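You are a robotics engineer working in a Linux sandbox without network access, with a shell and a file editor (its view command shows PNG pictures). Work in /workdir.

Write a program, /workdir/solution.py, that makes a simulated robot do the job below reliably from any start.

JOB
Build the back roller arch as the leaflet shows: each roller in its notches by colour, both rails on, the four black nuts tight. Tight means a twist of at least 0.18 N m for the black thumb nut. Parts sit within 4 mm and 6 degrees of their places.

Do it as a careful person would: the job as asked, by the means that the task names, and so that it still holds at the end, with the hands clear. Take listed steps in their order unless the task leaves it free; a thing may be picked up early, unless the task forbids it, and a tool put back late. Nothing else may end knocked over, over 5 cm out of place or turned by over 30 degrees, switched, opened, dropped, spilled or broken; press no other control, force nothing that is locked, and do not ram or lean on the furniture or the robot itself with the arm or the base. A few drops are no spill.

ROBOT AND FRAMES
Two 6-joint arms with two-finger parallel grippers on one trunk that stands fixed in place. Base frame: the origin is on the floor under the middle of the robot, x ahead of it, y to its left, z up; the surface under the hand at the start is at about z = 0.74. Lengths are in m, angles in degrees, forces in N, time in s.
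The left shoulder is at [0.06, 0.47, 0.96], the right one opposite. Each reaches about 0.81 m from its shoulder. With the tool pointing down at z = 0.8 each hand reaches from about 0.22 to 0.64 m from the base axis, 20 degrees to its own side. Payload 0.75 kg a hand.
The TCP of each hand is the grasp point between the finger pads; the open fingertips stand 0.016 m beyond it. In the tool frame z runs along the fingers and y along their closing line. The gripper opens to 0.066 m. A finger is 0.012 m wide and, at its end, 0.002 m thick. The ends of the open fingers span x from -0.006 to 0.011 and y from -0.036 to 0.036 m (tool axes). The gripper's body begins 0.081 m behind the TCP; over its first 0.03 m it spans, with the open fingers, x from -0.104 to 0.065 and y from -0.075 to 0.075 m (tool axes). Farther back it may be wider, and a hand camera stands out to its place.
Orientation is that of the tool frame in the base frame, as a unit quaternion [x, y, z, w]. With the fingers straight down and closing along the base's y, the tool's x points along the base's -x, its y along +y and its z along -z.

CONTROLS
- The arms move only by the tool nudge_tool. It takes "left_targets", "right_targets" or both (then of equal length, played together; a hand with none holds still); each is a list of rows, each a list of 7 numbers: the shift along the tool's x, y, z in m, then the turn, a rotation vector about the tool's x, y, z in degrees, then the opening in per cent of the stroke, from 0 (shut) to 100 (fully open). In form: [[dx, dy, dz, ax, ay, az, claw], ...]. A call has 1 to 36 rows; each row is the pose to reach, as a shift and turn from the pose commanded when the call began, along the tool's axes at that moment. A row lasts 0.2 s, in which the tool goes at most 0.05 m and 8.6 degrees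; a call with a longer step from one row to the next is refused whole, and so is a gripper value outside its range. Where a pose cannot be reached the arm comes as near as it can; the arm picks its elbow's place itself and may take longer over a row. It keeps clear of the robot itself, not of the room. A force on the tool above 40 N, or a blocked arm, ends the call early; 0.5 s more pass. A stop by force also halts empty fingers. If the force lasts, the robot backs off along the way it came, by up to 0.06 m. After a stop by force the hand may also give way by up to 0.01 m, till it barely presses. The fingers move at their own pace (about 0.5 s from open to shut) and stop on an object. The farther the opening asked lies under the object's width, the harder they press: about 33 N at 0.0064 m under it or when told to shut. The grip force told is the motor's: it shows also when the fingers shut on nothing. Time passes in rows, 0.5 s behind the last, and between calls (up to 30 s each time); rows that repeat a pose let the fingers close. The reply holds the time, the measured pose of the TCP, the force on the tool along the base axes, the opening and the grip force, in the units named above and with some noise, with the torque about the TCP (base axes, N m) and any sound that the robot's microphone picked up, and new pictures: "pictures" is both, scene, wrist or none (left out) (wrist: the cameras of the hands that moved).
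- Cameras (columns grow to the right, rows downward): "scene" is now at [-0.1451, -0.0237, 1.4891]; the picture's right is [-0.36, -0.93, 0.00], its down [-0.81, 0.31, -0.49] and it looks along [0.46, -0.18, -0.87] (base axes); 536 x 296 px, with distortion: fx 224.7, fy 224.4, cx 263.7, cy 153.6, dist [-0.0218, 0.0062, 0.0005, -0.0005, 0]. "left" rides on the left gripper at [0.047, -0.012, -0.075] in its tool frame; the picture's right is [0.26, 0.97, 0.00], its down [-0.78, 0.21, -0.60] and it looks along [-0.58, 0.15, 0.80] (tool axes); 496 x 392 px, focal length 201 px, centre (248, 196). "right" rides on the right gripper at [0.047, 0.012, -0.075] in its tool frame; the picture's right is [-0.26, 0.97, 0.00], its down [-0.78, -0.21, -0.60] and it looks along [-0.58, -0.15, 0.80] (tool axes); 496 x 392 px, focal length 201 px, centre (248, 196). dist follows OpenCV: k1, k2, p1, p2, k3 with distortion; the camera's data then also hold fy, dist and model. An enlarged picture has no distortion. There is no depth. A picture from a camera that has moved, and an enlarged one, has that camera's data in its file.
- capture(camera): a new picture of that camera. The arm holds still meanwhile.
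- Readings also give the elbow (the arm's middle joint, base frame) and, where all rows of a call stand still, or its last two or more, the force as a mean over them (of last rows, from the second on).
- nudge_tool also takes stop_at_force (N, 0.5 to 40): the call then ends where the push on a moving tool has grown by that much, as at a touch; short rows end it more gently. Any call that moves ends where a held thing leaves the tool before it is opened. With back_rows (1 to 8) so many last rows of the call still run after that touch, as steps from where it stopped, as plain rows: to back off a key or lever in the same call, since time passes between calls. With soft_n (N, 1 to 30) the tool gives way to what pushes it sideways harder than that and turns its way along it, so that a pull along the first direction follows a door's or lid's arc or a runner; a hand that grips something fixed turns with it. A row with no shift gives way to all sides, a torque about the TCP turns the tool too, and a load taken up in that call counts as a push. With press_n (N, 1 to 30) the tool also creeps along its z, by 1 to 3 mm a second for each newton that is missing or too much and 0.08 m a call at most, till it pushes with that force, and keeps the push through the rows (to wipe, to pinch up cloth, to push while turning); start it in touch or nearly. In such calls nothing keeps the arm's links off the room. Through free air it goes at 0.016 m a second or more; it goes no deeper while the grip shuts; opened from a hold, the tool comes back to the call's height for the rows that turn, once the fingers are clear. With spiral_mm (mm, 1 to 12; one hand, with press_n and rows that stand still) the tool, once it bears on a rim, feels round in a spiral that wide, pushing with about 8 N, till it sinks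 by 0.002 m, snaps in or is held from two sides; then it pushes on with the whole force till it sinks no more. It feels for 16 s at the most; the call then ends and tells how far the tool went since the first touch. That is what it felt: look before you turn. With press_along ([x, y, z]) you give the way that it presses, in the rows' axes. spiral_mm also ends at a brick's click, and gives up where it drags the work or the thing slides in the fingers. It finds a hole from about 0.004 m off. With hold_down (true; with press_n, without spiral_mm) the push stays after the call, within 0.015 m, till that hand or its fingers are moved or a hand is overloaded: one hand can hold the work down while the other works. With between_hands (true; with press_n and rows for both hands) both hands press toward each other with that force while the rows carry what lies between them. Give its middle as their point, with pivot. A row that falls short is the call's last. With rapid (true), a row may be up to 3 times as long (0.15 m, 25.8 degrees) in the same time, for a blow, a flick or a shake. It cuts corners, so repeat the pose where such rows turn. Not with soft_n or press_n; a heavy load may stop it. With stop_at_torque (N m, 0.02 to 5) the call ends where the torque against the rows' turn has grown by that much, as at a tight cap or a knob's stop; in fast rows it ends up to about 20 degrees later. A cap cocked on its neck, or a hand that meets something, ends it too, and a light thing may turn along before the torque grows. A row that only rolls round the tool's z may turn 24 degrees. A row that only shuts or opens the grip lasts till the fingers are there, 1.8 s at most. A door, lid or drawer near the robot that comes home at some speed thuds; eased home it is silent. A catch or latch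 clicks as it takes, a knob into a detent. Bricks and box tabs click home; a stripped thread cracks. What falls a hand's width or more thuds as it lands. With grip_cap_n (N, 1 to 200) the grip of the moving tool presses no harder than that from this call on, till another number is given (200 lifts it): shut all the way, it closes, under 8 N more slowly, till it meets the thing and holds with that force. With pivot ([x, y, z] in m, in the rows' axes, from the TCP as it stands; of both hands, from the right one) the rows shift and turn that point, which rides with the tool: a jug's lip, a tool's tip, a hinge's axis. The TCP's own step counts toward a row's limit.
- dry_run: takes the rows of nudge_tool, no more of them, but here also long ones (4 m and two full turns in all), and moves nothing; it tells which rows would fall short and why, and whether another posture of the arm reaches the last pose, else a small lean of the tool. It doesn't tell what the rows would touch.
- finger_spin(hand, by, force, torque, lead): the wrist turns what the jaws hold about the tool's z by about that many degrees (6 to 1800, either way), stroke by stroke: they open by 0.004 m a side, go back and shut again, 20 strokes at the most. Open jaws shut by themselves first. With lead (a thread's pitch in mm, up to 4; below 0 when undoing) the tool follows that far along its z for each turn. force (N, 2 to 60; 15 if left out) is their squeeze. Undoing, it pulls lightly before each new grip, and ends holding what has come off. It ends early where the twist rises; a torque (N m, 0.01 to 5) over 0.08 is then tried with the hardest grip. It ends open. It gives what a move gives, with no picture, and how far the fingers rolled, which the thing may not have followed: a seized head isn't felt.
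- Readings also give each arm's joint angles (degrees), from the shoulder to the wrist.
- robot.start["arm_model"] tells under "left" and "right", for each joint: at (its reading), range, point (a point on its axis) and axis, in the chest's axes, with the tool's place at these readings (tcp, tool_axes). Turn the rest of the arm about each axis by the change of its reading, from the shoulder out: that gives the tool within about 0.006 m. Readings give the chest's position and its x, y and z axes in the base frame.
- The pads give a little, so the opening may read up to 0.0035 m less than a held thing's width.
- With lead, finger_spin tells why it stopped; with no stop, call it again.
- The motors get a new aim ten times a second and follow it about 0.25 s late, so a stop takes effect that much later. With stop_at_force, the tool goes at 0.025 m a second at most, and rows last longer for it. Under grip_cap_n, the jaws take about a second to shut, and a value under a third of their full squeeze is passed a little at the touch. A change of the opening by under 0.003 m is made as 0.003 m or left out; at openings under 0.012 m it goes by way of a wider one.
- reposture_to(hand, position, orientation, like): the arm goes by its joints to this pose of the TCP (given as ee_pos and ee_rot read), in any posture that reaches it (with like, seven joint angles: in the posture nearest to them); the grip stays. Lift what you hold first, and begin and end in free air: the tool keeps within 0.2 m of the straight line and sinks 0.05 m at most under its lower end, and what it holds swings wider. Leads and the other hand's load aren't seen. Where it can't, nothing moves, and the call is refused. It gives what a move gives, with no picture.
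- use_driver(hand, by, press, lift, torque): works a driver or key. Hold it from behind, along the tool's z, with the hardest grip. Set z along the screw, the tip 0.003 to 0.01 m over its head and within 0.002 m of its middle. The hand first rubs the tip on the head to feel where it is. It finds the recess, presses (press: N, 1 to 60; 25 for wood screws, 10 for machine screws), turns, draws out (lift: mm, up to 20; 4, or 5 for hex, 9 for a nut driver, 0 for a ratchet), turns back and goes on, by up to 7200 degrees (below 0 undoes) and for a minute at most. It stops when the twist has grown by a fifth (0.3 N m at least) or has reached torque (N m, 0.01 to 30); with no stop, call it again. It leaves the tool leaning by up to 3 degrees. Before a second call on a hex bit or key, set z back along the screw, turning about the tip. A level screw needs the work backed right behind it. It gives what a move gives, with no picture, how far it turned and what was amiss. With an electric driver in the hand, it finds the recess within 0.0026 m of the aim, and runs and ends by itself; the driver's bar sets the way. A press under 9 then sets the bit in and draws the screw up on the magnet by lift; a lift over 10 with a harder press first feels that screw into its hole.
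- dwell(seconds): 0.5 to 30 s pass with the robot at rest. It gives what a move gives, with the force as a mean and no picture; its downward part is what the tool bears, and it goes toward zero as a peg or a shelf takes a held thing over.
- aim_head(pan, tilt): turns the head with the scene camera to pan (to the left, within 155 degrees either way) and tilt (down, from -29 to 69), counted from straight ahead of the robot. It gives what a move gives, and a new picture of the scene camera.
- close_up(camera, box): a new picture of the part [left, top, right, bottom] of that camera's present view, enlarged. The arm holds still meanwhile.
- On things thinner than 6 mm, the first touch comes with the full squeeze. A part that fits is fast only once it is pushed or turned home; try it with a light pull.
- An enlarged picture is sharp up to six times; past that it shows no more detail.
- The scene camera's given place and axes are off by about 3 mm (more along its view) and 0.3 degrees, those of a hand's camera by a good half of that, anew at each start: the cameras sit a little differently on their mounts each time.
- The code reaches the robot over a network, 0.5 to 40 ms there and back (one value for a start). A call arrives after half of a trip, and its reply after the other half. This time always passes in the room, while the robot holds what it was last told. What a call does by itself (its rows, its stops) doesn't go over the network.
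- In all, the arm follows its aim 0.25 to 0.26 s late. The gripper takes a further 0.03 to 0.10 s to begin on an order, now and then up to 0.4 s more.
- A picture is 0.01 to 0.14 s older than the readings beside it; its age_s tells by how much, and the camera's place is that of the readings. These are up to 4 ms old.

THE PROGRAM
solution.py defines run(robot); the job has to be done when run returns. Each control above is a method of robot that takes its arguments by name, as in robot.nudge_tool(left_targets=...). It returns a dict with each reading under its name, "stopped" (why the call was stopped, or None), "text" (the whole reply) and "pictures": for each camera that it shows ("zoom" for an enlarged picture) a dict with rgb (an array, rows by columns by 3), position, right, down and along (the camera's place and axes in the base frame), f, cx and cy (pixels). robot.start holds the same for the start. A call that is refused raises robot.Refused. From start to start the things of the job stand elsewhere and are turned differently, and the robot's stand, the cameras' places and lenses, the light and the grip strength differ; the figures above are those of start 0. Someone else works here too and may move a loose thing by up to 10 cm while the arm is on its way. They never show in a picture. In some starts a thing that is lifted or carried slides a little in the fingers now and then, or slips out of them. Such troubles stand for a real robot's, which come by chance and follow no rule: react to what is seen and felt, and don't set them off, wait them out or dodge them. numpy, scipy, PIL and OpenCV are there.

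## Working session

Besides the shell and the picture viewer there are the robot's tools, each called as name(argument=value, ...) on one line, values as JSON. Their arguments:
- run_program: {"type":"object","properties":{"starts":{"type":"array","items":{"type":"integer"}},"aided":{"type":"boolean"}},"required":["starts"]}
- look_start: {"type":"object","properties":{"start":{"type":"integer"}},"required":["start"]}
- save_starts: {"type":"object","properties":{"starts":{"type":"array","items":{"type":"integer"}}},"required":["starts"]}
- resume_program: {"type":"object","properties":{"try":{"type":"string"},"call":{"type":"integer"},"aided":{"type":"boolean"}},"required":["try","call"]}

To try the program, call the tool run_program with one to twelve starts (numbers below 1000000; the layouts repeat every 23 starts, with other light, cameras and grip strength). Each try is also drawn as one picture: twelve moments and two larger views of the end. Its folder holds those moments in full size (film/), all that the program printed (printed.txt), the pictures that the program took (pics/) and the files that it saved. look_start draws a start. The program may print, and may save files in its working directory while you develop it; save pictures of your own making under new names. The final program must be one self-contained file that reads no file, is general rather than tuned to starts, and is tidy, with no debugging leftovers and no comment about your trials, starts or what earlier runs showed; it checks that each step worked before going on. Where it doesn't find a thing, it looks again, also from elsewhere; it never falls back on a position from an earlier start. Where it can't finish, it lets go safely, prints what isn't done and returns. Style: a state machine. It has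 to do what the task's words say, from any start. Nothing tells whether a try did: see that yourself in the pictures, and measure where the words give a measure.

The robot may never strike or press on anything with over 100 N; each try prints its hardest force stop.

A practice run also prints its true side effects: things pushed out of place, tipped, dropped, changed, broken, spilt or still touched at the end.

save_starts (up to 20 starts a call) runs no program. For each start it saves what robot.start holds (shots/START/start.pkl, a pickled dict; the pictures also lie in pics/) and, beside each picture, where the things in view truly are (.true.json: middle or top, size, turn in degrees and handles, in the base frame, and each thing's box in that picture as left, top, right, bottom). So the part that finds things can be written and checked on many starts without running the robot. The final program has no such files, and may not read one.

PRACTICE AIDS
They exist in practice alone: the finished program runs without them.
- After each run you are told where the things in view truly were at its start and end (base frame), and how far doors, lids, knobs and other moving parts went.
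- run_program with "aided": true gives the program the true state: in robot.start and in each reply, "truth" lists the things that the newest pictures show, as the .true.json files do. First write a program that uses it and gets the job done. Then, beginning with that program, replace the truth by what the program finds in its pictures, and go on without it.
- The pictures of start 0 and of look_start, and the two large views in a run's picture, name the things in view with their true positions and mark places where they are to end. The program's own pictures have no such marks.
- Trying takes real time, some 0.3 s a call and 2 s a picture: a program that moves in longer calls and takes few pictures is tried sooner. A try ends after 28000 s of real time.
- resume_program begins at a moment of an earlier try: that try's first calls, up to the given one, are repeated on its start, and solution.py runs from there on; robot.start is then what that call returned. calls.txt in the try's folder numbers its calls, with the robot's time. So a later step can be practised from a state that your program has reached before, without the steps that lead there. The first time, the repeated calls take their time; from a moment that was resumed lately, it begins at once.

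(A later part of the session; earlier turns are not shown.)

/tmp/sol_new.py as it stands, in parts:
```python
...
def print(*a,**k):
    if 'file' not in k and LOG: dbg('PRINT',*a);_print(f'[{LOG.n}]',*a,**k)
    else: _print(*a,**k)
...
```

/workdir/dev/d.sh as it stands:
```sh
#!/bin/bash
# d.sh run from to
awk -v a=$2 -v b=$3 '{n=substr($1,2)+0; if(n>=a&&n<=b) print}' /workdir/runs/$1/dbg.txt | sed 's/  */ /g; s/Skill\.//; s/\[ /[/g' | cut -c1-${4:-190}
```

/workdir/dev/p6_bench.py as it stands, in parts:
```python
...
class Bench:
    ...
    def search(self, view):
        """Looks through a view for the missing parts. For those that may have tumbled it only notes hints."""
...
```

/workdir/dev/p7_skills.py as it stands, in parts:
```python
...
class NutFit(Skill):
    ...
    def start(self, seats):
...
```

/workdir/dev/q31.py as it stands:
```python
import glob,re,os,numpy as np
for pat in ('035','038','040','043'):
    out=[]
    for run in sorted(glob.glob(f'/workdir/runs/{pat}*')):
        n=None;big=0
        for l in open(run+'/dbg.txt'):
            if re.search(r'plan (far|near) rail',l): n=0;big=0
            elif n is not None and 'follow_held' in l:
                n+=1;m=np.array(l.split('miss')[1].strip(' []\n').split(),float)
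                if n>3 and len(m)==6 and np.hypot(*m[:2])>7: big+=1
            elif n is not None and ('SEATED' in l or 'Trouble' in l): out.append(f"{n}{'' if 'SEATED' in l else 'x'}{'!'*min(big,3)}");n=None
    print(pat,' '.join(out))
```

```bash
cd /workdir/dev; sed -i "s/('035','038','040','043')/__import__('sys').argv[1:]/" q31.py; python3 q31.py 044; ./d.sh 044_start440664 60 92 200;  ./d.sh 044_start440664 139 175 200; python3 lg.py 044_start440664 "[98,100,113,121]" 2 1.0
```

```text
044 12 13 12 12 16 11 11 13
[63 t115] pick black roller right 22.10 [390.77 -145.84 766.97]
[65 t118] follow_held [0.8 0.79] in hand [-1.42 -0.22 -5.05] d [0.3 2.2 1.6 1.1 0.5 -0.5] miss [-57.6 144.3 26.1 -57.9 144.3 24.2]
[68 t122] follow_held [0.81 0.86] in hand [-1.96 -0.35 -4.59] d [0.1 0.6 -0.8 0.6 0.2 0.3] miss [-0.4 0.8 45.3 -0.3 0.8 46.8]
[70 t125] follow_held [0.85 0.81] in hand [-2. -0.35 -4.53] d [-0. 0. -0. 0.1 -0. 0. ] miss [0.7 -0.7 19.9 1. -0.7 20.1]
[72 t127] follow_held [0.85 0.72] in hand [-2.05 -0.37 -4.5 ] d [0. 0. -0.1 -0. 0.1 -0.1] miss [-0.4 -0.4 2.9 -0.2 -0.4 2.9]
[76 t134] SEATED right black roller [0.82 0.75] [0.7 -0.8 -4.2 -1.4 0. -0.1]
[76 t134] plan left black roller left cost 2.99 grip 3 lean 13 44 
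[80 t149] sight black roller [0.73 0.63]
[83 t153] sight black roller [0.74 0.6 ]
[88 t161] pick black roller left 23.00 [395.97 78.36 768.28]
[90 t164] follow_held [nan 0.7] in hand [-1.78 -0.06 -4.02] d [-0.9 2.8 -1. -0. -0.1 3.9] miss [115.2 147.5 25.2 124.5 147.9 22.4]
[139 t242] finds 139 black roller [(0.73, [395, 82, 773], 3), (0.73, [395, 82, 773], 2), (0.73, [395, 81, 773], 2), (0.72, [395, 81, 773], 2)]
[143 t247] Bench.inspect black roller [397.65 77.42 768.85] True [396. 81. 771. 4. 4. 85.] tilt 5
[143 t247] plan left black roller left cost 5.07 grip 3 lean 11 44 
[145 t254] sight black roller [0.77 0.59]
[148 t258] sight black roller [0.74 0.64]
[151 t262] pick black roller left 22.00 [398.3 78.55 767.87]
[153 t264] follow_held [nan 0.7] in hand [0.85 -0.05 -2.62] d [-0.1 0.8 -1.3 2.9 -0.1 1.7] miss [118.8 151.6 26.6 124.4 152. 18.8]
[156 t269] follow_held [0.75 0.76] in hand [0.55 -0.19 -3.07] d [-0.3 -0.2 0.6 -2.4 -0.1 -1. ] miss [-2. 1.2 46.9 -0.7 1.3 51.2]
[159 t273] follow_held [0.7 0.74] in hand [0.85 -0.27 -3.52] d [-0.1 0.5 0.2 0.3 -0.2 -0.1] miss [0.3 0.8 20.5 0.3 0.8 20. ]
[161 t276] follow_held [0.63 0.79] in hand [1.25 -0.35 -3.32] d [-0.1 0.3 -0.3 1.8 -0.1 0.2] miss [1. -0. 5.8 -1.1 0. 3. ]
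[163 t278] follow_held [0.62 0.82] in hand [1.34 -0.46 -3.15] d [-0.1 0. -0.2 0.9 -0.2 -0.3] miss [1.3 -1.1 4. -0.4 -1.1 4.1]
[167 t284] SEATED left black roller [0.72 0.63] [-0.7 -0.8 -0.3 -0.1 0. -0.3]
[167 t284] plan right teal roller right cost 1.22 grip 0 lean 1 7 
[171 t300] sight teal roller [0.81 0.69]
[174 t303] sight teal roller [0.82 0.67]
```

View /workdir/v/a.png

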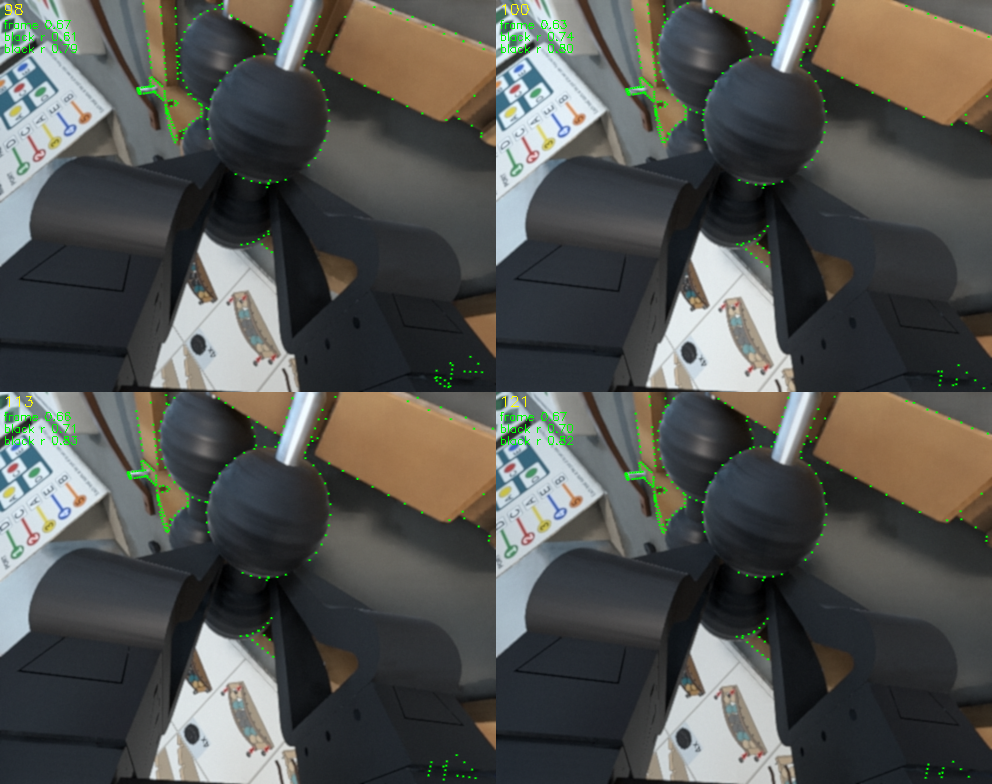

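```bash
cd /workdir/dev; python3 -c "
import random,glob,re
B=[582235, 454972, 37119, 549028, 630003, 254752, 224216, 402253, 102767, 504826, 458832, 913690]
used={int(re.search(r'start(\d+)',f).group(1)) for f in glob.glob('/workdir/runs/*start*')}
print(sorted(b%23 for b in B),used&set(B))
random.seed(77);rest=[k for k in range(23) if k not in {b%23 for b in B}]
rest.append(440664%23)
C=[random.randrange(2000,43000)*23+k for k in rest];print(C,[c%23 for c in C],used&set(C))
"; df -h /workdir | tail -1; du -sh /workdir/runs
```

```text
[3, 4, 5, 6, 9, 10, 12, 13, 15, 18, 20, 22] set()
[426926, 537235, 343415, 408487, 337096, 219431, 486625, 763846, 886943, 967491, 404476, 265266] [0, 1, 2, 7, 8, 11, 14, 16, 17, 19, 21, 7] set()
/dev/vda        252G   18G   64G  22% /
16G	/workdir/runs
```

run_program(starts=[426926,537235,343415,408487,337096,219431,486625,763846,886943,967491,404476,265266])

```text
start 426926: the program ran to its end; ended at 2207 s after 1035 calls; force stops 0; side effects: none; picture: runs/045_start426926/film.png
truly, at the start (base frame, m): roller frame middle [0.52, -0.115, 0.771], turned -90.0 degrees; beige roller middle [0.367, -0.099, 0.768], turned -91.0 degrees; teal roller middle [0.364, -0.267, 0.768], turned -91.0 degrees; black roller middle [0.369, 0.013, 0.768], turned -91.0 degrees; black roller middle [0.365, -0.211, 0.768], turned -91.0 degrees; teal roller middle [0.368, -0.043, 0.768], turned -91.0 degrees; beige roller middle [0.366, -0.155, 0.768], turned -91.0 degrees; curved keeper rail middle [0.519, 0.103, 0.765], turned 0.0 degrees; curved keeper rail middle [0.52, -0.376, 0.765], turned 0.0 degrees; black thumb nut middle [0.35, 0.156, 0.747], turned 55.0 degrees; black thumb nut middle [0.471, 0.152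, 0.747], turned -51.0 degrees; black thumb nut middle [0.334, -0.442, 0.747], turned -178.0 degrees; black thumb nut middle [0.44, -0.33, 0.747], turned 2.0 degrees; ribbed roller rest middle [0.366, -0.127, 0.745], turned -91.0 degrees; yellow plug middle [0.37, -0.518, 0.747], turned -90.0 degrees; green plug middle [0.405, -0.518, 0.747], turned -90.0 degrees
truly, at the end (base frame, m): roller frame middle [0.476, -0.105, 0.771], turned -83.0 degrees; beige roller middle [0.463, 0.014, 0.767], turned -83.0 degrees; teal roller middle [0.486, -0.177, 0.784], turned -84.0 degrees; black roller middle [0.473, -0.082, 0.793], turned -83.0 degrees; black roller middle [0.478, -0.129, 0.793], turned -83.0 degrees; teal roller middle [0.468, -0.034, 0.785], turned -83.0 degrees; beige roller middle [0.492, -0.224, 0.767], turned -84.0 degrees; curved keeper rail middle [0.419, -0.112, 0.785], turned -83.0 degrees; curved keeper rail middle [0.532, -0.099, 0.785], turned 97.0 degrees; black thumb nut middle [0.401, 0.052, 0.776], turned -33.0 degrees; black thumb nut middle [0.512, 0.065, 0.776], turned -140.0 degrees; black thumb nut middle [0.44, -0.276, 0.776], turned 68.0 degrees; black thumb nut middle [0.551, -0.263, 0.776], turned -95.0 degrees; blue plug middle [0.335, -0.518, 0.747], turned -90.0 degrees; yellow plug middle [0.37, -0.518, 0.747], turned -90.0 degrees; green plug middle [0.405, -0.518, 0.747], turned -90.0 degrees
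[245] Trouble: the rail has swung round in the fingers
[810] Trouble: the nut is not where it was
[1035] The arch is built.
[1035] t 2206.1 cpu 123

start 537235: the program ran to its end; ended at 1968 s after 953 calls; force stops 0; side effects: none; picture: runs/045_start537235/film.png
truly, at the start (base frame, m): roller frame middle [0.574, -0.106, 0.771], turned -89.0 degrees; beige roller middle [0.364, -0.069, 0.768], turned -90.0 degrees; teal roller middle [0.365, -0.237, 0.768], turned -90.0 degrees; black roller middle [0.363, 0.043, 0.768], turned -90.0 degrees; black roller middle [0.364, -0.181, 0.768], turned -90.0 degrees; teal roller middle [0.363, -0.013, 0.768], turned -90.0 degrees; beige roller middle [0.364, -0.125, 0.768], turned -90.0 degrees; curved keeper rail middle [0.513, 0.115, 0.765], turned 3.0 degrees; curved keeper rail middle [0.495, -0.358, 0.765], turned -13.0 degrees; black thumb nut middle [0.484, 0.171, 0.747], turned 135.0 degrees; black thumb nut middle [0.628, 0.168, 0.747], turned 179.0 degrees; black thumb nut middle [0.433, -0.444, 0.747], turned 111.0 degrees; black thumb nut middle [0.63, -0.45, 0.747], turned 137.0 degrees; ribbed roller rest middle [0.364, -0.097, 0.745], turned -90.0 degrees; blue plug middle [0.335, -0.518, 0.747], turned -90.0 degrees; yellow plug middle [0.37, -0.518, 0.747], turned -90.0 degrees
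truly, at the end (base frame, m): roller frame middle [0.476, -0.098, 0.771], turned -84.0 degrees; beige roller middle [0.464, 0.022, 0.767], turned -84.0 degrees; teal roller middle [0.483, -0.169, 0.784], turned -85.0 degrees; black roller middle [0.474, -0.074, 0.793], turned -85.0 degrees; black roller middle [0.478, -0.122, 0.793], turned -85.0 degrees; teal roller middle [0.468, -0.026, 0.785], turned -85.0 degrees; beige roller middle [0.486, -0.217, 0.767], turned -84.0 degrees; curved keeper rail middle [0.42, -0.103, 0.785], turned -84.0 degrees; curved keeper rail middle [0.533, -0.092, 0.785], turned 96.0 degrees; black thumb nut middle [0.405, 0.061, 0.776], turned 19.0 degrees; black thumb nut middle [0.516, 0.072, 0.776], turned -158.0 degrees; black thumb nut middle [0.436, -0.268, 0.776], turned 169.0 degrees; black thumb nut middle [0.548, -0.257, 0.776], turned 172.0 degrees; blue plug middle [0.335, -0.518, 0.747], turned -90.0 degrees; yellow plug middle [0.37, -0.518, 0.747], turned -90.0 degrees; green plug middle [0.405, -0.518, 0.747], turned -90.0 degrees
[953] The arch is built.
[953] t 1967.1 cpu 112

start 343415: the program ran to its end; ended at 2200 s after 1056 calls; force stops 0; side effects: none; picture: runs/045_start343415/film.png
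truly, at the start (base frame, m): roller frame middle [0.609, -0.108, 0.771], turned -95.0 degrees; beige roller middle [0.411, -0.101, 0.768], turned -86.0 degrees; teal roller middle [0.422, -0.269, 0.768], turned -86.0 degrees; black roller middle [0.404, 0.011, 0.768], turned -86.0 degrees; black roller middle [0.418, -0.213, 0.768], turned -86.0 degrees; teal roller middle [0.407, -0.045, 0.768], turned -86.0 degrees; beige roller middle [0.415, -0.157, 0.768], turned -86.0 degrees; curved keeper rail middle [0.555, 0.1, 0.765], turned 0.0 degrees; curved keeper rail middle [0.535, -0.328, 0.765], turned 0.0 degrees; black thumb nut middle [0.401, 0.152, 0.747], turned 58.0 degrees; black thumb nut middle [0.683, 0.145, 0.747], turned 172.0 degrees; black thumb nut middle [0.432, -0.376, 0.747], turned 68.0 degrees; black thumb nut middle [0.49, -0.427, 0.747], turned -152.0 degrees; ribbed roller rest middle [0.413, -0.129, 0.745], turned -86.0 degrees; blue plug middle [0.385, -0.518, 0.747], turned -90.0 degrees; yellow plug middle [0.42, -0.518, 0.747], turned -90.0 degrees
truly, at the end (base frame, m): roller frame middle [0.515, -0.104, 0.771], turned -82.0 degrees; beige roller middle [0.501, 0.014, 0.767], turned -82.0 degrees; teal roller middle [0.525, -0.176, 0.784], turned -82.0 degrees; black roller middle [0.514, -0.081, 0.793], turned -82.0 degrees; black roller middle [0.519, -0.128, 0.793], turned -82.0 degrees; teal roller middle [0.504, -0.034, 0.785], turned -83.0 degrees; beige roller middle [0.532, -0.223, 0.767], turned -83.0 degrees; curved keeper rail middle [0.57, -0.097, 0.785], turned -82.0 degrees; curved keeper rail middle [0.459, -0.112, 0.785], turned 98.0 degrees; black thumb nut middle [0.438, 0.052, 0.776], turned 77.0 degrees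; black thumb nut middle [0.549, 0.067, 0.776], turned -167.0 degrees; black thumb nut middle [0.481, -0.275, 0.776], turned 108.0 degrees; black thumb nut middle [0.592, -0.261, 0.776], turned 140.0 degrees; blue plug middle [0.385, -0.518, 0.747], turned -90.0 degrees; yellow plug middle [0.42, -0.518, 0.747], turned -90.0 degrees; green plug middle [0.455, -0.518, 0.747], turned -90.0 degrees
[1056] The arch is built.
[1056] t 2199.1 cpu 113

start 408487: the program ran to its end; ended at 2503 s after 1230 calls; force stops 0; side effects: none; picture: runs/045_start408487/film.png
truly, at the start (base frame, m): roller frame middle [0.58, -0.074, 0.771], turned -97.0 degrees; beige roller middle [0.391, -0.037, 0.768], turned -91.0 degrees; teal roller middle [0.388, -0.205, 0.768], turned -91.0 degrees; black roller middle [0.394, 0.075, 0.768], turned -91.0 degrees; black roller middle [0.389, -0.149, 0.768], turned -91.0 degrees; teal roller middle [0.393, 0.019, 0.768], turned -91.0 degrees; beige roller middle [0.39, -0.093, 0.768], turned -91.0 degrees; curved keeper rail middle [0.523, 0.147, 0.765], turned 1.0 degrees; curved keeper rail middle [0.494, -0.301, 0.765], turned 2.0 degrees; black thumb nut middle [0.443, 0.206, 0.747], turned -162.0 degrees; black thumb nut middle [0.662, 0.205, 0.747], turned -149.0 degrees; black thumb nut middle [0.473, -0.362, 0.747], turned 100.0 degrees; black thumb nut middle [0.743, -0.296, 0.747], turned -178.0 degrees; ribbed roller rest middle [0.391, -0.065, 0.745], turned -91.0 degrees
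truly, at the end (base frame, m): roller frame middle [0.495, -0.06, 0.771], turned -85.0 degrees; beige roller middle [0.483, 0.059, 0.767], turned -85.0 degrees; teal roller middle [0.503, -0.132, 0.784], turned -85.0 degrees; black roller middle [0.493, -0.036, 0.793], turned -85.0 degrees; black roller middle [0.497, -0.084, 0.793], turned -85.0 degrees; teal roller middle [0.488, 0.011, 0.784], turned 95.0 degrees; beige roller middle [0.507, -0.18, 0.767], turned -85.0 degrees; curved keeper rail middle [0.55, -0.055, 0.785], turned -85.0 degrees; curved keeper rail middle [0.439, -0.065, 0.785], turned 95.0 degrees; black thumb nut middle [0.425, 0.1, 0.776], turned 59.0 degrees; black thumb nut middle [0.536, 0.109, 0.776], turned -137.0 degrees; black thumb nut middle [0.453, -0.229, 0.776], turned 50.0 degrees; black thumb nut middle [0.564, -0.22, 0.776], turned -120.0 degrees; blue plug middle [0.335, -0.468, 0.747], turned -90.0 degrees; yellow plug middle [0.37, -0.468, 0.747], turned -90.0 degrees; green plug middle [0.405, -0.468, 0.747], turned -90.0 degrees
[149] Trouble: stopped in row 8 (left hand): the held thing left the tool; the commanded pose is now the measured one
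[228] Trouble: stopped in row 5 (left hand): the held thing left the tool; the commanded pose is now the measured one
[811] Trouble: the nut does not go onto the stud
[1061] Trouble: no way to reach the next place
[1230] The arch is built.
[1230] t 2502.4 cpu 151

start 337096: the program ran to its end; ended at 2078 s after 952 calls; force stops 0; side effects: none; picture: runs/045_start337096/film.png
truly, at the start (base frame, m): roller frame middle [0.563, -0.124, 0.771], turned -82.0 degrees; beige roller middle [0.357, -0.072, 0.768], turned -89.0 degrees; teal roller middle [0.36, -0.24, 0.768], turned -89.0 degrees; black roller middle [0.356, 0.04, 0.768], turned -89.0 degrees; black roller middle [0.359, -0.184, 0.768], turned -89.0 degrees; teal roller middle [0.357, -0.016, 0.768], turned -89.0 degrees; beige roller middle [0.358, -0.128, 0.768], turned -89.0 degrees; curved keeper rail middle [0.51, 0.102, 0.765], turned 0.0 degrees; curved keeper rail middle [0.488, -0.334, 0.765], turned 0.0 degrees; black thumb nut middle [0.408, 0.166, 0.747], turned -96.0 degrees; black thumb nut middle [0.47, 0.143, 0.747], turned 3.0 degrees; black thumb nut middle [0.495, -0.423, 0.747], turned 83.0 degrees; black thumb nut middle [0.654, -0.411, 0.747], turned 175.0 degrees; ribbed roller rest middle [0.358, -0.1, 0.745], turned -89.0 degrees
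truly, at the end (base frame, m): roller frame middle [0.462, -0.11, 0.771], turned -83.0 degrees; beige roller middle [0.447, 0.009, 0.767], turned -83.0 degrees; teal roller middle [0.47, -0.182, 0.784], turned -83.0 degrees; black roller middle [0.46, -0.086, 0.793], turned -83.0 degrees; black roller middle [0.465, -0.134, 0.793], turned -83.0 degrees; teal roller middle [0.455, -0.039, 0.785], turned -83.0 degrees; beige roller middle [0.477, -0.229, 0.767], turned -83.0 degrees; curved keeper rail middle [0.406, -0.117, 0.785], turned -83.0 degrees; curved keeper rail middle [0.518, -0.103, 0.785], turned 97.0 degrees; black thumb nut middle [0.386, 0.047, 0.776], turned -68.0 degrees; black thumb nut middle [0.497, 0.061, 0.776], turned 39.0 degrees; black thumb nut middle [0.426, -0.28, 0.776], turned 133.0 degrees; black thumb nut middle [0.537, -0.267, 0.776], turned -134.0 degrees; blue plug middle [0.335, -0.518, 0.747], turned -90.0 degrees; yellow plug middle [0.37, -0.518, 0.747], turned -90.0 degrees; green plug middle [0.405, -0.518, 0.747], turned -90.0 degrees
[952] The arch is built.
[952] t 2077.4 cpu 103

start 219431: the program ran to its end; ended at 2014 s after 937 calls; force stops 0; side effects: none; picture: runs/045_start219431/film.png
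truly, at the start (base frame, m): roller frame middle [0.559, -0.125, 0.771], turned -95.0 degrees; beige roller middle [0.358, -0.102, 0.768], turned -88.0 degrees; teal roller middle [0.363, -0.27, 0.768], turned -88.0 degrees; black roller middle [0.354, 0.01, 0.768], turned -88.0 degrees; black roller middle [0.361, -0.214, 0.768], turned -88.0 degrees; teal roller middle [0.356, -0.046, 0.768], turned -88.0 degrees; beige roller middle [0.359, -0.158, 0.768], turned -88.0 degrees; curved keeper rail middle [0.484, 0.104, 0.765], turned -1.0 degrees; curved keeper rail middle [0.498, -0.343, 0.765], turned -1.0 degrees; black thumb nut middle [0.463, 0.149, 0.747], turned -151.0 degrees; black thumb nut middle [0.682, 0.149, 0.747], turned 41.0 degrees; black thumb nut middle [0.379, -0.411, 0.747], turned 95.0 degrees; black thumb nut middle [0.582, -0.42, 0.747], turned 62.0 degrees; ribbed roller rest middle [0.358, -0.13, 0.745], turned -88.0 degrees; green plug middle [0.405, -0.518, 0.747], turned -90.0 degrees; orange plug middle [0.44, -0.518, 0.747], turned -90.0 degrees
truly, at the end (base frame, m): roller frame middle [0.47, -0.11, 0.771], turned -82.0 degrees; beige roller middle [0.453, 0.009, 0.767], turned -82.0 degrees; teal roller middle [0.48, -0.181, 0.784], turned -82.0 degrees; black roller middle [0.467, -0.086, 0.793], turned -82.0 degrees; black roller middle [0.473, -0.134, 0.793], turned -82.0 degrees; teal roller middle [0.46, -0.039, 0.785], turned -82.0 degrees; beige roller middle [0.486, -0.229, 0.767], turned -82.0 degrees; curved keeper rail middle [0.413, -0.118, 0.785], turned -82.0 degrees; curved keeper rail middle [0.524, -0.103, 0.785], turned 98.0 degrees; black thumb nut middle [0.392, 0.046, 0.776], turned -132.0 degrees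; black thumb nut middle [0.503, 0.061, 0.776], turned 52.0 degrees; black thumb nut middle [0.437, -0.281, 0.776], turned -34.0 degrees; black thumb nut middle [0.548, -0.266, 0.776], turned 123.0 degrees; blue plug middle [0.335, -0.518, 0.747], turned -90.0 degrees; yellow plug middle [0.37, -0.518, 0.747], turned -90.0 degrees; green plug middle [0.405, -0.518, 0.747], turned -90.0 degrees
[621] Trouble: the nut is not where it was
[937] The arch is built.
[937] t 2013.0 cpu 109

start 486625: the program ran to its end; ended at 2058 s after 924 calls; force stops 0; side effects: none; picture: runs/045_start486625/film.png
truly, at the start (base frame, m): roller frame middle [0.589, -0.019, 0.771], turned 98.0 degrees; beige roller middle [0.388, 0.015, 0.768], turned -95.0 degrees; teal roller middle [0.373, -0.153, 0.768], turned -95.0 degrees; black roller middle [0.398, 0.126, 0.768], turned -95.0 degrees; black roller middle [0.378, -0.097, 0.768], turned -95.0 degrees; teal roller middle [0.393, 0.07, 0.768], turned -95.0 degrees; beige roller middle [0.383, -0.041, 0.768], turned -95.0 degrees; curved keeper rail middle [0.488, 0.196, 0.765], turned 0.0 degrees; curved keeper rail middle [0.505, -0.24, 0.765], turned 0.0 degrees; black thumb nut middle [0.351, 0.241, 0.747], turned 62.0 degrees; black thumb nut middle [0.711, 0.199, 0.747], turned -49.0 degrees; black thumb nut middle [0.515, -0.289, 0.747], turned -179.0 degrees; black thumb nut middle [0.563, -0.306, 0.747], turned -115.0 degrees; ribbed roller rest middle [0.385, -0.013, 0.745], turned -95.0 degrees; blue plug middle [0.335, -0.418, 0.747], turned -90.0 degrees; yellow plug middle [0.37, -0.418, 0.747], turned -90.0 degrees
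truly, at the end (base frame, m): roller frame middle [0.479, -0.007, 0.771], turned 91.0 degrees; beige roller middle [0.476, 0.113, 0.767], turned -89.0 degrees; teal roller middle [0.481, -0.078, 0.785], turned -89.0 degrees; black roller middle [0.48, 0.017, 0.793], turned -89.0 degrees; black roller middle [0.479, -0.031, 0.793], turned -89.0 degrees; teal roller middle [0.478, 0.065, 0.785], turned -89.0 degrees; beige roller middle [0.483, -0.126, 0.767], turned -89.0 degrees; curved keeper rail middle [0.422, -0.008, 0.785], turned -89.0 degrees; curved keeper rail middle [0.536, -0.006, 0.785], turned 91.0 degrees; black thumb nut middle [0.42, 0.157, 0.776], turned 56.0 degrees; black thumb nut middle [0.532, 0.159, 0.776], turned -144.0 degrees; black thumb nut middle [0.426, -0.173, 0.776], turned 104.0 degrees; black thumb nut middle [0.538, -0.171, 0.776], turned 159.0 degrees; blue plug middle [0.335, -0.418, 0.747], turned -90.0 degrees; yellow plug middle [0.37, -0.418, 0.747], turned -90.0 degrees; green plug middle [0.405, -0.418, 0.747], turned -90.0 degrees
[758] Trouble: no way to reach the next place
[924] The arch is built.
[924] t 2057.0 cpu 109

start 763846: the program ran to its end; ended at 2215 s after 1090 calls; force stops 0; side effects: none; picture: runs/045_start763846/film.png
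truly, at the start (base frame, m): roller frame middle [0.586, -0.023, 0.771], turned -88.0 degrees; beige roller middle [0.383, 0.019, 0.768], turned -95.0 degrees; teal roller middle [0.368, -0.148, 0.768], turned -95.0 degrees; black roller middle [0.392, 0.131, 0.768], turned -95.0 degrees; black roller middle [0.373, -0.092, 0.768], turned -95.0 degrees; teal roller middle [0.387, 0.075, 0.768], turned -95.0 degrees; beige roller middle [0.378, -0.037, 0.768], turned -95.0 degrees; curved keeper rail middle [0.487, 0.209, 0.765], turned -4.0 degrees; curved keeper rail middle [0.505, -0.24, 0.765], turned 0.0 degrees; black thumb nut middle [0.384, 0.269, 0.747], turned -142.0 degrees; black thumb nut middle [0.599, 0.275, 0.747], turned 90.0 degrees; black thumb nut middle [0.439, -0.283, 0.747], turned -4.0 degrees; black thumb nut middle [0.553, -0.28, 0.747], turned 21.0 degrees; ribbed roller rest middle [0.38, -0.009, 0.745], turned -95.0 degrees; blue plug middle [0.335, -0.418, 0.747], turned -90.0 degrees; yellow plug middle [0.37, -0.418, 0.747], turned -90.0 degrees
truly, at the end (base frame, m): roller frame middle [0.475, -0.015, 0.771], turned -88.0 degrees; beige roller middle [0.472, 0.105, 0.767], turned -88.0 degrees; teal roller middle [0.476, -0.087, 0.784], turned -89.0 degrees; black roller middle [0.476, 0.009, 0.793], turned -88.0 degrees; black roller middle [0.474, -0.039, 0.793], turned -88.0 degrees; teal roller middle [0.473, 0.057, 0.785], turned -88.0 degrees; beige roller middle [0.481, -0.135, 0.767], turned -88.0 degrees; curved keeper rail middle [0.532, -0.013, 0.785], turned -88.0 degrees; curved keeper rail middle [0.419, -0.017, 0.785], turned 92.0 degrees; black thumb nut middle [0.414, 0.148, 0.776], turned 117.0 degrees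; black thumb nut middle [0.526, 0.152, 0.776], turned 104.0 degrees; black thumb nut middle [0.425, -0.182, 0.776], turned 34.0 degrees; black thumb nut middle [0.537, -0.178, 0.776], turned 64.0 degrees; blue plug middle [0.335, -0.418, 0.747], turned -90.0 degrees; yellow plug middle [0.37, -0.418, 0.747], turned -90.0 degrees; green plug middle [0.405, -0.418, 0.747], turned -90.0 degrees
[1090] The arch is built.
[1090] t 2214.2 cpu 115

start 886943: the program ran to its end; ended at 2384 s after 1120 calls; force stops 0; side effects: none; picture: runs/045_start886943/film.png
truly, at the start (base frame, m): roller frame middle [0.609, 0.081, 0.771], turned -86.0 degrees; beige roller middle [0.438, 0.124, 0.768], turned -93.0 degrees; teal roller middle [0.43, -0.043, 0.768], turned -93.0 degrees; black roller middle [0.443, 0.236, 0.768], turned -93.0 degrees; black roller middle [0.432, 0.013, 0.768], turned -93.0 degrees; teal roller middle [0.44, 0.18, 0.768], turned -93.0 degrees; beige roller middle [0.435, 0.069, 0.768], turned -93.0 degrees; curved keeper rail middle [0.556, 0.319, 0.765], turned -1.0 degrees; curved keeper rail middle [0.607, -0.148, 0.765], turned -4.0 degrees; black thumb nut middle [0.606, 0.37, 0.747], turned 24.0 degrees; black thumb nut middle [0.679, 0.362, 0.747], turned -88.0 degrees; black thumb nut middle [0.447, -0.206, 0.747], turned 62.0 degrees; black thumb nut middle [0.725, -0.235, 0.747], turned -85.0 degrees; ribbed roller rest middle [0.436, 0.097, 0.745], turned -93.0 degrees; blue plug middle [0.385, -0.318, 0.747], turned -90.0 degrees; yellow plug middle [0.42, -0.318, 0.747], turned -90.0 degrees
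truly, at the end (base frame, m): roller frame middle [0.519, 0.072, 0.771], turned -91.0 degrees; beige roller middle [0.522, 0.192, 0.767], turned -91.0 degrees; teal roller middle [0.518, 0.0, 0.785], turned -91.0 degrees; black roller middle [0.521, 0.096, 0.793], turned -91.0 degrees; black roller middle [0.52, 0.048, 0.793], turned -91.0 degrees; teal roller middle [0.521, 0.144, 0.785], turned -91.0 degrees; beige roller middle [0.516, -0.048, 0.767], turned -91.0 degrees; curved keeper rail middle [0.574, 0.071, 0.785], turned -91.0 degrees; curved keeper rail middle [0.464, 0.073, 0.785], turned 89.0 degrees; black thumb nut middle [0.467, 0.238, 0.776], turned -74.0 degrees; black thumb nut middle [0.578, 0.236, 0.776], turned -68.0 degrees; black thumb nut middle [0.46, -0.092, 0.776], turned 113.0 degrees; black thumb nut middle [0.572, -0.094, 0.776], turned -39.0 degrees; blue plug middle [0.385, -0.318, 0.747], turned -90.0 degrees; yellow plug middle [0.42, -0.318, 0.747], turned -90.0 degrees; green plug middle [0.455, -0.318, 0.747], turned -90.0 degrees
[1120] The arch is built.
[1120] t 2382.9 cpu 114

start 967491: the program ran to its end; ended at 2137 s after 999 calls; force stops 0; side effects: none; picture: runs/045_start967491/film.png
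truly, at the start (base frame, m): roller frame middle [0.568, -0.026, 0.771], turned -90.0 degrees; beige roller middle [0.419, 0.028, 0.768], turned -92.0 degrees; teal roller middle [0.412, -0.14, 0.768], turned -92.0 degrees; black roller middle [0.423, 0.14, 0.768], turned -92.0 degrees; black roller middle [0.414, -0.084, 0.768], turned -92.0 degrees; teal roller middle [0.421, 0.084, 0.768], turned -92.0 degrees; beige roller middle [0.416, -0.028, 0.768], turned -92.0 degrees; curved keeper rail middle [0.582, 0.209, 0.765], turned 2.0 degrees; curved keeper rail middle [0.555, -0.24, 0.765], turned 0.0 degrees; black thumb nut middle [0.496, 0.261, 0.747], turned 157.0 degrees; black thumb nut middle [0.673, 0.133, 0.747], turned 119.0 degrees; black thumb nut middle [0.421, -0.303, 0.747], turned -104.0 degrees; black thumb nut middle [0.691, -0.323, 0.747], turned -143.0 degrees; ribbed roller rest middle [0.417, 0.0, 0.745], turned -92.0 degrees; blue plug middle [0.385, -0.418, 0.747], turned -90.0 degrees; yellow plug middle [0.42, -0.418, 0.747], turned -90.0 degrees
truly, at the end (base frame, m): roller frame middle [0.506, -0.011, 0.771], turned -93.0 degrees; beige roller middle [0.511, 0.109, 0.767], turned -92.0 degrees; teal roller middle [0.504, -0.082, 0.785], turned -93.0 degrees; black roller middle [0.507, 0.013, 0.793], turned -93.0 degrees; black roller middle [0.505, -0.035, 0.793], turned -93.0 degrees; teal roller middle [0.509, 0.061, 0.785], turned -93.0 degrees; beige roller middle [0.501, -0.13, 0.767], turned -93.0 degrees; curved keeper rail middle [0.45, -0.008, 0.785], turned -93.0 degrees; curved keeper rail middle [0.563, -0.013, 0.785], turned 87.0 degrees; black thumb nut middle [0.458, 0.157, 0.776], turned 57.0 degrees;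 black thumb nut middle [0.57, 0.152, 0.776], turned 72.0 degrees; black thumb nut middle [0.443, -0.173, 0.776], turned -55.0 degrees; black thumb nut middle [0.554, -0.178, 0.776], turned -107.0 degrees; blue plug middle [0.385, -0.418, 0.747], turned -90.0 degrees; yellow plug middle [0.42, -0.418, 0.747], turned -90.0 degrees; green plug middle [0.455, -0.418, 0.747], turned -90.0 degrees
[785] Trouble: no way to reach the next place
[999] The arch is built.
[999] t 2136.2 cpu 116

start 404476: the program ran to its end; ended at 2317 s after 1126 calls; force stops 0; side effects: none; picture: runs/045_start404476/film.png
truly, at the start (base frame, m): roller frame middle [0.544, -0.124, 0.771], turned 86.0 degrees; beige roller middle [0.366, -0.074, 0.768], turned -86.0 degrees; teal roller middle [0.379, -0.242, 0.768], turned -86.0 degrees; black roller middle [0.358, 0.037, 0.768], turned -86.0 degrees; black roller middle [0.375, -0.186, 0.768], turned -86.0 degrees; teal roller middle [0.362, -0.019, 0.768], turned -86.0 degrees; beige roller middle [0.371, -0.13, 0.768], turned -86.0 degrees; curved keeper rail middle [0.455, 0.1, 0.765], turned 0.0 degrees; curved keeper rail middle [0.433, -0.336, 0.765], turned 1.0 degrees; black thumb nut middle [0.316, 0.151, 0.747], turned -8.0 degrees; black thumb nut middle [0.622, 0.148, 0.747], turned 29.0 degrees; black thumb nut middle [0.402, -0.379, 0.747], turned 83.0 degrees; black thumb nut middle [0.507, -0.441, 0.747], turned -118.0 degrees; ribbed roller rest middle [0.368, -0.102, 0.745], turned -86.0 degrees; green plug middle [0.355, -0.518, 0.747], turned -90.0 degrees; orange plug middle [0.39, -0.518, 0.747], turned -90.0 degrees
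truly, at the end (base frame, m): roller frame middle [0.473, -0.115, 0.771], turned 99.0 degrees; beige roller middle [0.453, 0.004, 0.767], turned -81.0 degrees; teal roller middle [0.486, -0.185, 0.784], turned -81.0 degrees; black roller middle [0.468, -0.091, 0.793], turned -81.0 degrees; black roller middle [0.478, -0.138, 0.793], turned -81.0 degrees; teal roller middle [0.463, -0.044, 0.785], turned -81.0 degrees; beige roller middle [0.493, -0.233, 0.767], turned -81.0 degrees; curved keeper rail middle [0.417, -0.124, 0.785], turned -81.0 degrees; curved keeper rail middle [0.529, -0.106, 0.785], turned 99.0 degrees; black thumb nut middle [0.392, 0.039, 0.776], turned -91.0 degrees; black thumb nut middle [0.503, 0.057, 0.776], turned 48.0 degrees; black thumb nut middle [0.443, -0.287, 0.776], turned -2.0 degrees; black thumb nut middle [0.554, -0.269, 0.776], turned -175.0 degrees; blue plug middle [0.285, -0.518, 0.747], turned -90.0 degrees; yellow plug middle [0.32, -0.518, 0.747], turned -90.0 degrees; green plug middle [0.355, -0.518, 0.747], turned -90.0 degrees
[732] Trouble: the nut is not where it was
[1126] The arch is built.
[1126] t 2316.3 cpu 117

start 265266: the program ran to its end; ended at 2199 s after 1062 calls; force stops 0; side effects: none; picture: runs/045_start265266/film.png
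truly, at the start (base frame, m): roller frame middle [0.58, -0.074, 0.771], turned -97.0 degrees; beige roller middle [0.391, -0.037, 0.768], turned -91.0 degrees; teal roller middle [0.388, -0.205, 0.768], turned -91.0 degrees; black roller middle [0.394, 0.075, 0.768], turned -91.0 degrees; black roller middle [0.389, -0.149, 0.768], turned -91.0 degrees; teal roller middle [0.393, 0.019, 0.768], turned -91.0 degrees; beige roller middle [0.39, -0.093, 0.768], turned -91.0 degrees; curved keeper rail middle [0.523, 0.147, 0.765], turned 1.0 degrees; curved keeper rail middle [0.494, -0.301, 0.765], turned 2.0 degrees; black thumb nut middle [0.443, 0.206, 0.747], turned -162.0 degrees; black thumb nut middle [0.662, 0.205, 0.747], turned -149.0 degrees; black thumb nut middle [0.473, -0.362, 0.747], turned 100.0 degrees; black thumb nut middle [0.743, -0.296, 0.747], turned -178.0 degrees; ribbed roller rest middle [0.391, -0.065, 0.745], turned -91.0 degrees; yellow plug middle [0.37, -0.468, 0.747], turned -90.0 degrees; green plug middle [0.405, -0.468, 0.747], turned -90.0 degrees
truly, at the end (base frame, m): roller frame middle [0.48, -0.062, 0.771], turned -87.0 degrees; beige roller middle [0.474, 0.057, 0.767], turned -87.0 degrees; teal roller middle [0.483, -0.135, 0.784], turned -87.0 degrees; black roller middle [0.478, -0.039, 0.793], turned -87.0 degrees; black roller middle [0.481, -0.087, 0.793], turned -88.0 degrees; teal roller middle [0.476, 0.009, 0.785], turned -87.0 degrees; beige roller middle [0.488, -0.182, 0.767], turned -87.0 degrees; curved keeper rail middle [0.424, -0.065, 0.785], turned -87.0 degrees; curved keeper rail middle [0.537, -0.06, 0.785], turned 93.0 degrees; black thumb nut middle [0.417, 0.1, 0.776], turned 74.0 degrees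; black thumb nut middle [0.528, 0.105, 0.776], turned -151.0 degrees; black thumb nut middle [0.432, -0.23, 0.776], turned -36.0 degrees; black thumb nut middle [0.544, -0.225, 0.776], turned -93.0 degrees; blue plug middle [0.335, -0.468, 0.747], turned -90.0 degrees; yellow plug middle [0.37, -0.468, 0.747], turned -90.0 degrees; green plug middle [0.405, -0.468, 0.747], turned -90.0 degrees
[889] Trouble: no way to reach the next place
[1062] The arch is built.
[1062] t 2198.3 cpu 116
```

```bash
cd /workdir/dev; python3 q31.py 045; ./d.sh 045_start426926 225 300 180 | grep -v finds; echo; ./d.sh 045_start408487 715 850 170 | grep -v finds | awk 'NR<70'
```

```text
045 12 11 13 17 11 15 20 13 13 12 12 12 1x 13 14 13 11 22 15 16 15 12 13 16 15!!!
[228 t391] sight frame [0.89 0.88]
[228 t391] EndDraw.work left [491.03 -107.28 740.84 -0.04 0.08 96.72] [5, -57]
[228 t391] plan far rail right cost 2.56 grip 0 lean 6 6 
[232 t402] sight rail [nan 0.79]
[235 t406] sight rail [nan 0.75]
[239 t412] pick rail right 15.10 [523.57 -377.24 740.43]
[241 t414] follow_held [nan 0.55] in hand [0.3 0.14 -1.66] d [-0.3 -3.3 15.8 1. 5.6 1.2] miss [449.8 110.4 42.4 85.8 -216.2 7.3]
[245 t426] PRINT Trouble: the rail has swung round in the fingers
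[258 t455] Bench.look_from_head missing ['rail']
[266 t470] Bench.inspect rail [518.85 -375.68 746.38] True [523. -378. 740. 0. -0. -1.] tilt 0
[266 t470] plan far rail right cost 3.45 grip 1 lean 11 11 
[268 t475] sight rail [nan 0.81]
[271 t478] sight rail [nan 0.79]
[275 t484] pick rail right 15.10 [522.08 -379.26 740.25]
[277 t486] follow_held [nan 0.89] in hand [-0.48 -0.1 -0.37] d [-0.3 0.2 3. 1.1 1.1 -0. ] miss [460.4 108.5 15.8 86.3 -218.7 8.8]
[281 t499] follow_held [0.83 0.8 ] in hand [-0.48 -0.24 0.48] d [0. 0.2 -4.6 -0.3 -1.5 -0.1] miss [2.5 1.2 44.5 2.2 0.5 58.8]
[284 t506] follow_held [0.82 0.75] in hand [-0.45 -0.09 0.14] d [0. -1.1 1.6 -1.2 0.5 0.3] miss [2.4 0.6 49.1 2.2 1.3 59.7]
[285 t506] follow_held [0.75 0.87] in hand [-0.39 -0.08 0.02] d [0.1 0. -0. -0. -0.1 0. ] miss [2.5 0.6 48.9 2.3 1.3 59.9]
[288 t511] follow_held [0.81 0.74] in hand [-0.33 -0.07 -0.05] d [0. -0. 0. -0.2 -0. 0. ] miss [0.5 0. 29.5 0.4 -0.3 35.6]
[289 t511] follow_held [0.74 0.85] in hand [-0.3 -0.08 -0.1 ] d [0.1 0.6 -0.1 0.1 -0. -0.2] miss [0.5 1.2 29.3 0.5 -0.3 35.7]
[293 t514] follow_held [0.81 0.86] in hand [-0.3 -0.07 -0.12] d [-0. -0.5 -0. -0. -0. 0.2] miss [-0.1 -0.2 26. -0.1 0.9 32.3]
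[297 t516] follow_held [0.83 0.88] in hand [-0.29 -0.06 -0.14] d [0. -0.1 0.3 -0. 0.1 0. ] miss [0.1 0.7 14.9 -0.1 1.7 28.2]

[721 t1462] follow_held [0.9 0.86] in hand [6.08 -0.2 6.66] d [-0. 0. 0. 0.1 0. 0. ] miss [-0.5 -0.5 16.9]
[724 t1466] follow_held [0.87 0.85] in hand [6.1 -0.2 6.64] d [0. 0. 0. 0.1 0. 0. ] miss [-0.4 -0.4 13.7]
[727 t1470] follow_held [0.88 0.87] in hand [6.07 -0.21 6.63] d [-0. -0. 0. 0.1 -0. 0. ] miss [-1.1 -1.1 13.7]
[730 t1474] follow_held [0.87 0.88] in hand [6.08 -0.21 6.61] d [0. 0. 0. 0.1 -0. 0. ] miss [-1. -0.7 13.7]
[730 t1474] NutFit.lower [0. 0. 0.] False
[737 t1485] follow_held [0.9 0.87] in hand [6.09 -0.21 6.6 ] d [0. 0. -0. 0.1 -0. 0. ] miss [0.9 -1.4 14.6]
[743 t1494] follow_held [0.9 0.88] in hand [6.09 -0.21 6.61] d [-0. -0. -0. 0. -0. 0.] miss [0.1 -1.6 14.8]
[746 t1498] follow_held [0.89 0.87] in hand [6.09 -0.21 6.61] d [-0. -0. -0. 0. -0. 0.] miss [-0.6 -2.3 13.8]
[749 t1502] follow_held [0.89 0.87] in hand [6.1 -0.21 6.58] d [0. 0. 0. 0. -0. 0.] miss [-1. -1.9 13.8]
[752 t1506] follow_held [0.87 0.86] in hand [6.11 -0.2 6.57] d [0. 0. 0. 0. -0. 0.] miss [-1.1 -1.7 13.8]
[752 t1506] NutFit.lower [1.2 0. 0. ] False
[754 t1508] follow_held [0.9 0.86] in hand [6.14 -0.21 6.55] d [0. 0. 0. 0. -0. 0.] miss [0.4 1.2 15.4]
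[757 t1512] follow_held [0.87 0.87] in hand [6.13 -0.2 6.53] d [0. 0. 0. 0. -0. 0.] miss [-0.7 0.3 13.6]
[760 t1516] follow_held [0.88 0.86] in hand [6.15 -0.2 6.5 ] d [0. 0. 0. 0. -0. 0.] miss [-1.2 0.2 13.5]
[763 t1520] follow_held [0.88 0.85] in hand [6.18 -0.2 6.45] d [0. 0.1 0. 0.1 -0. 0. ] miss [-1.3 0.4 13.6]
[763 t1520] NutFit.lower [-1.2 0. 0. ] False
[770 t1530] follow_held [0.89 0.86] in hand [6.2 -0.2 6.4] d [0. 0. 0. 0.1 -0. 0. ] miss [3.3 -1. 14.3]
[777 t1541] follow_held [0.88 0.85] in hand [6.22 -0.2 6.37] d [0. 0. 0. 0. -0. 0.] miss [1.6 0.1 14.3]
[780 t1545] follow_held [0.87 0.86] in hand [6.21 -0.2 6.36] d [0. 0. 0. 0. -0. 0.] miss [-0.8 -2.2 13.9]
[783 t1549] follow_held [0.87 0.86] in hand [6.21 -0.2 6.35] d [0. 0. 0. 0. -0. 0.] miss [0.1 -0.8 13.9]
[786 t1553] follow_held [0.88 0.84] in hand [6.23 -0.2 6.32] d [0. 0. 0. 0. -0. 0.] miss [-0.3 -1.2 13.8]
[786 t1553] NutFit.lower [0. 1.2 0. ] False
[793 t1564] follow_held [0.88 0.86] in hand [6.23 -0.2 6.3 ] d [0. 0. 0. 0. -0. 0.] miss [-0.4 1. 15.7]
[800 t1574] follow_held [0.89 0.85] in hand [6.25 -0.19 6.28] d [0. 0. 0. 0. -0. 0.] miss [-1.1 1.2 15.3]
[802 t1576] follow_held [0.88 0.84] in hand [6.27 -0.19 6.24] d [0. 0. 0. 0. -0. 0.] miss [-1.2 0.5 15.7]
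[805 t1580] follow_held [0.9 0.84] in hand [6.26 -0.19 6.22] d [0. 0. 0. 0. -0. 0.] miss [-2.4 -0.5 13.7]
[808 t1584] follow_held [0.88 0.84] in hand [6.26 -0.19 6.21] d [0. 0. 0. 0. -0. 0.] miss [-2.8 -0.6 13.8]
[811 t1588] follow_held [0.88 0.84] in hand [6.27 -0.19 6.21] d [0. 0. -0. 0. -0. 0.] miss [-3.2 -0.5 13.9]
[811 t1588] NutFit.lower [0. -1.2 0. ] False
[811 t1588] PRINT Trouble: the nut does not go onto the stud
[824 t1617] Bench.look_from_head missing ['nut']
[832 t1634] Bench.inspect nut [664.24 204.43 741.64] True [666. 205. 740. 0. -0. 88.] tilt 0
[832 t1634] plan far left nut left cost 2.91 grip 6 lean 31 31 120
[834 t1640] sight nut [nan 0.8]
[837 t1644] sight nut [nan 0.78]
[840 t1648] pick nut left 24.30 [665.52 204.21 740. ]
[842 t1651] follow_held [nan 0.82] in hand [6.82 -0.33 8.51] d [-0.1 0.9 0.6 2.9 0.7 0. ] miss [82.4 -126.4 1.7]
[843 t1651] follow_held [0.82 0.78] in hand [7.17 -0.4 7.92] d [0.1 0.6 0.3 0.1 0.1 0. ] miss [82.5 -125.8 2. ]
[846 t1656] follow_held [0.85 0.84] in hand [7.19 -0.39 7.93] d [0. 0. -0. 0.2 -0.1 0. ] miss [0.1 -1.1 34.6]
[848 t1658] follow_held [0.87 0.84] in hand [7.2 -0.38 7.94] d [0. -0. -0. 0.1 -0.1 0. ] miss [-0.3 0.9 20.2]
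```

```bash
cd /workdir/dev; ./d.sh 045_start408487 665 722 170 | grep -v finds; python3 lg.py 045_start408487 "[724,743,760,805]" 2 1.0; echo; grep -n "plan .* rail" /workdir/runs/045_start265266/dbg.txt
```

```text
[674 t1389] NutFit.regrip [0.81 0.8 ] [-0.09 0.1 -0.08] off [0.2 0.4 0. -0. 0.1 0.2] 25.00 frame [503.3 -58.7 95.3]
[682 t1399] tighten [16 18 8 11 20 19 25 31]
[684 t1402] SEATED near right nut [0.81 0.8 ] [-0.1 0.1 -0.1 -0. -0. 0. ]
[685 t1404] plan far left nut left cost 2.69 grip 5 lean 26 26 120
[689 t1419] sight nut [nan 0.83]
[692 t1423] sight nut [nan 0.79]
[695 t1427] pick nut left 24.60 [666.42 203.57 740.07]
[697 t1429] follow_held [nan 0.8] in hand [5.39 -0.02 7.84] d [0.3 1.1 0.7 3.4 -0.8 0. ] miss [81.7 -128.6 1.1]
[698 t1429] follow_held [0.8 0.71] in hand [5.85 -0.06 7.04] d [0.2 0.8 0.5 0.3 -0.2 0. ] miss [82. -127.9 1.7]
[701 t1434] follow_held [0.88 0.84] in hand [6.02 -0.1 6.9 ] d [0. 0.2 0. 0.2 0.1 0. ] miss [-0.2 3.5 32.2]
[703 t1436] follow_held [0.87 0.83] in hand [6.1 -0.13 6.8 ] d [-0. 0.1 0. 0.1 0.1 0. ] miss [1.2 1.2 21.3]
[705 t1438] follow_held [0.89 0.84] in hand [6.12 -0.15 6.73] d [-0. 0.1 0. 0.1 0.1 0. ] miss [0.3 0.5 15.9]
[708 t1443] follow_held [0.87 0.86] in hand [6.13 -0.17 6.66] d [-0. 0.1 0.1 0.1 0. 0. ] miss [-2.9 -2.3 13.7]
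[711 t1447] follow_held [0.88 0.87] in hand [6.07 -0.18 6.67] d [-0. -0. 0. 0.1 0. 0. ] miss [-1.2 -0.7 13.8]
[714 t1451] follow_held [0.88 0.88] in hand [6.06 -0.19 6.68] d [-0. -0. -0. 0.1 0. 0. ] miss [-1.3 -0.5 13.6]
[714 t1451] NutFit.lower [0. 0. 0.] False
[721 t1462] follow_held [0.9 0.86] in hand [6.08 -0.2 6.66] d [-0. 0. 0. 0.1 0. 0. ] miss [-0.5 -0.5 16.9]

86:[238 t429] Skill.plan far rail right cost 2.61 grip 0 lean 6 6 
104:[296 t502] Skill.plan near rail left cost 10.55 grip 0 lean 6 6 
```

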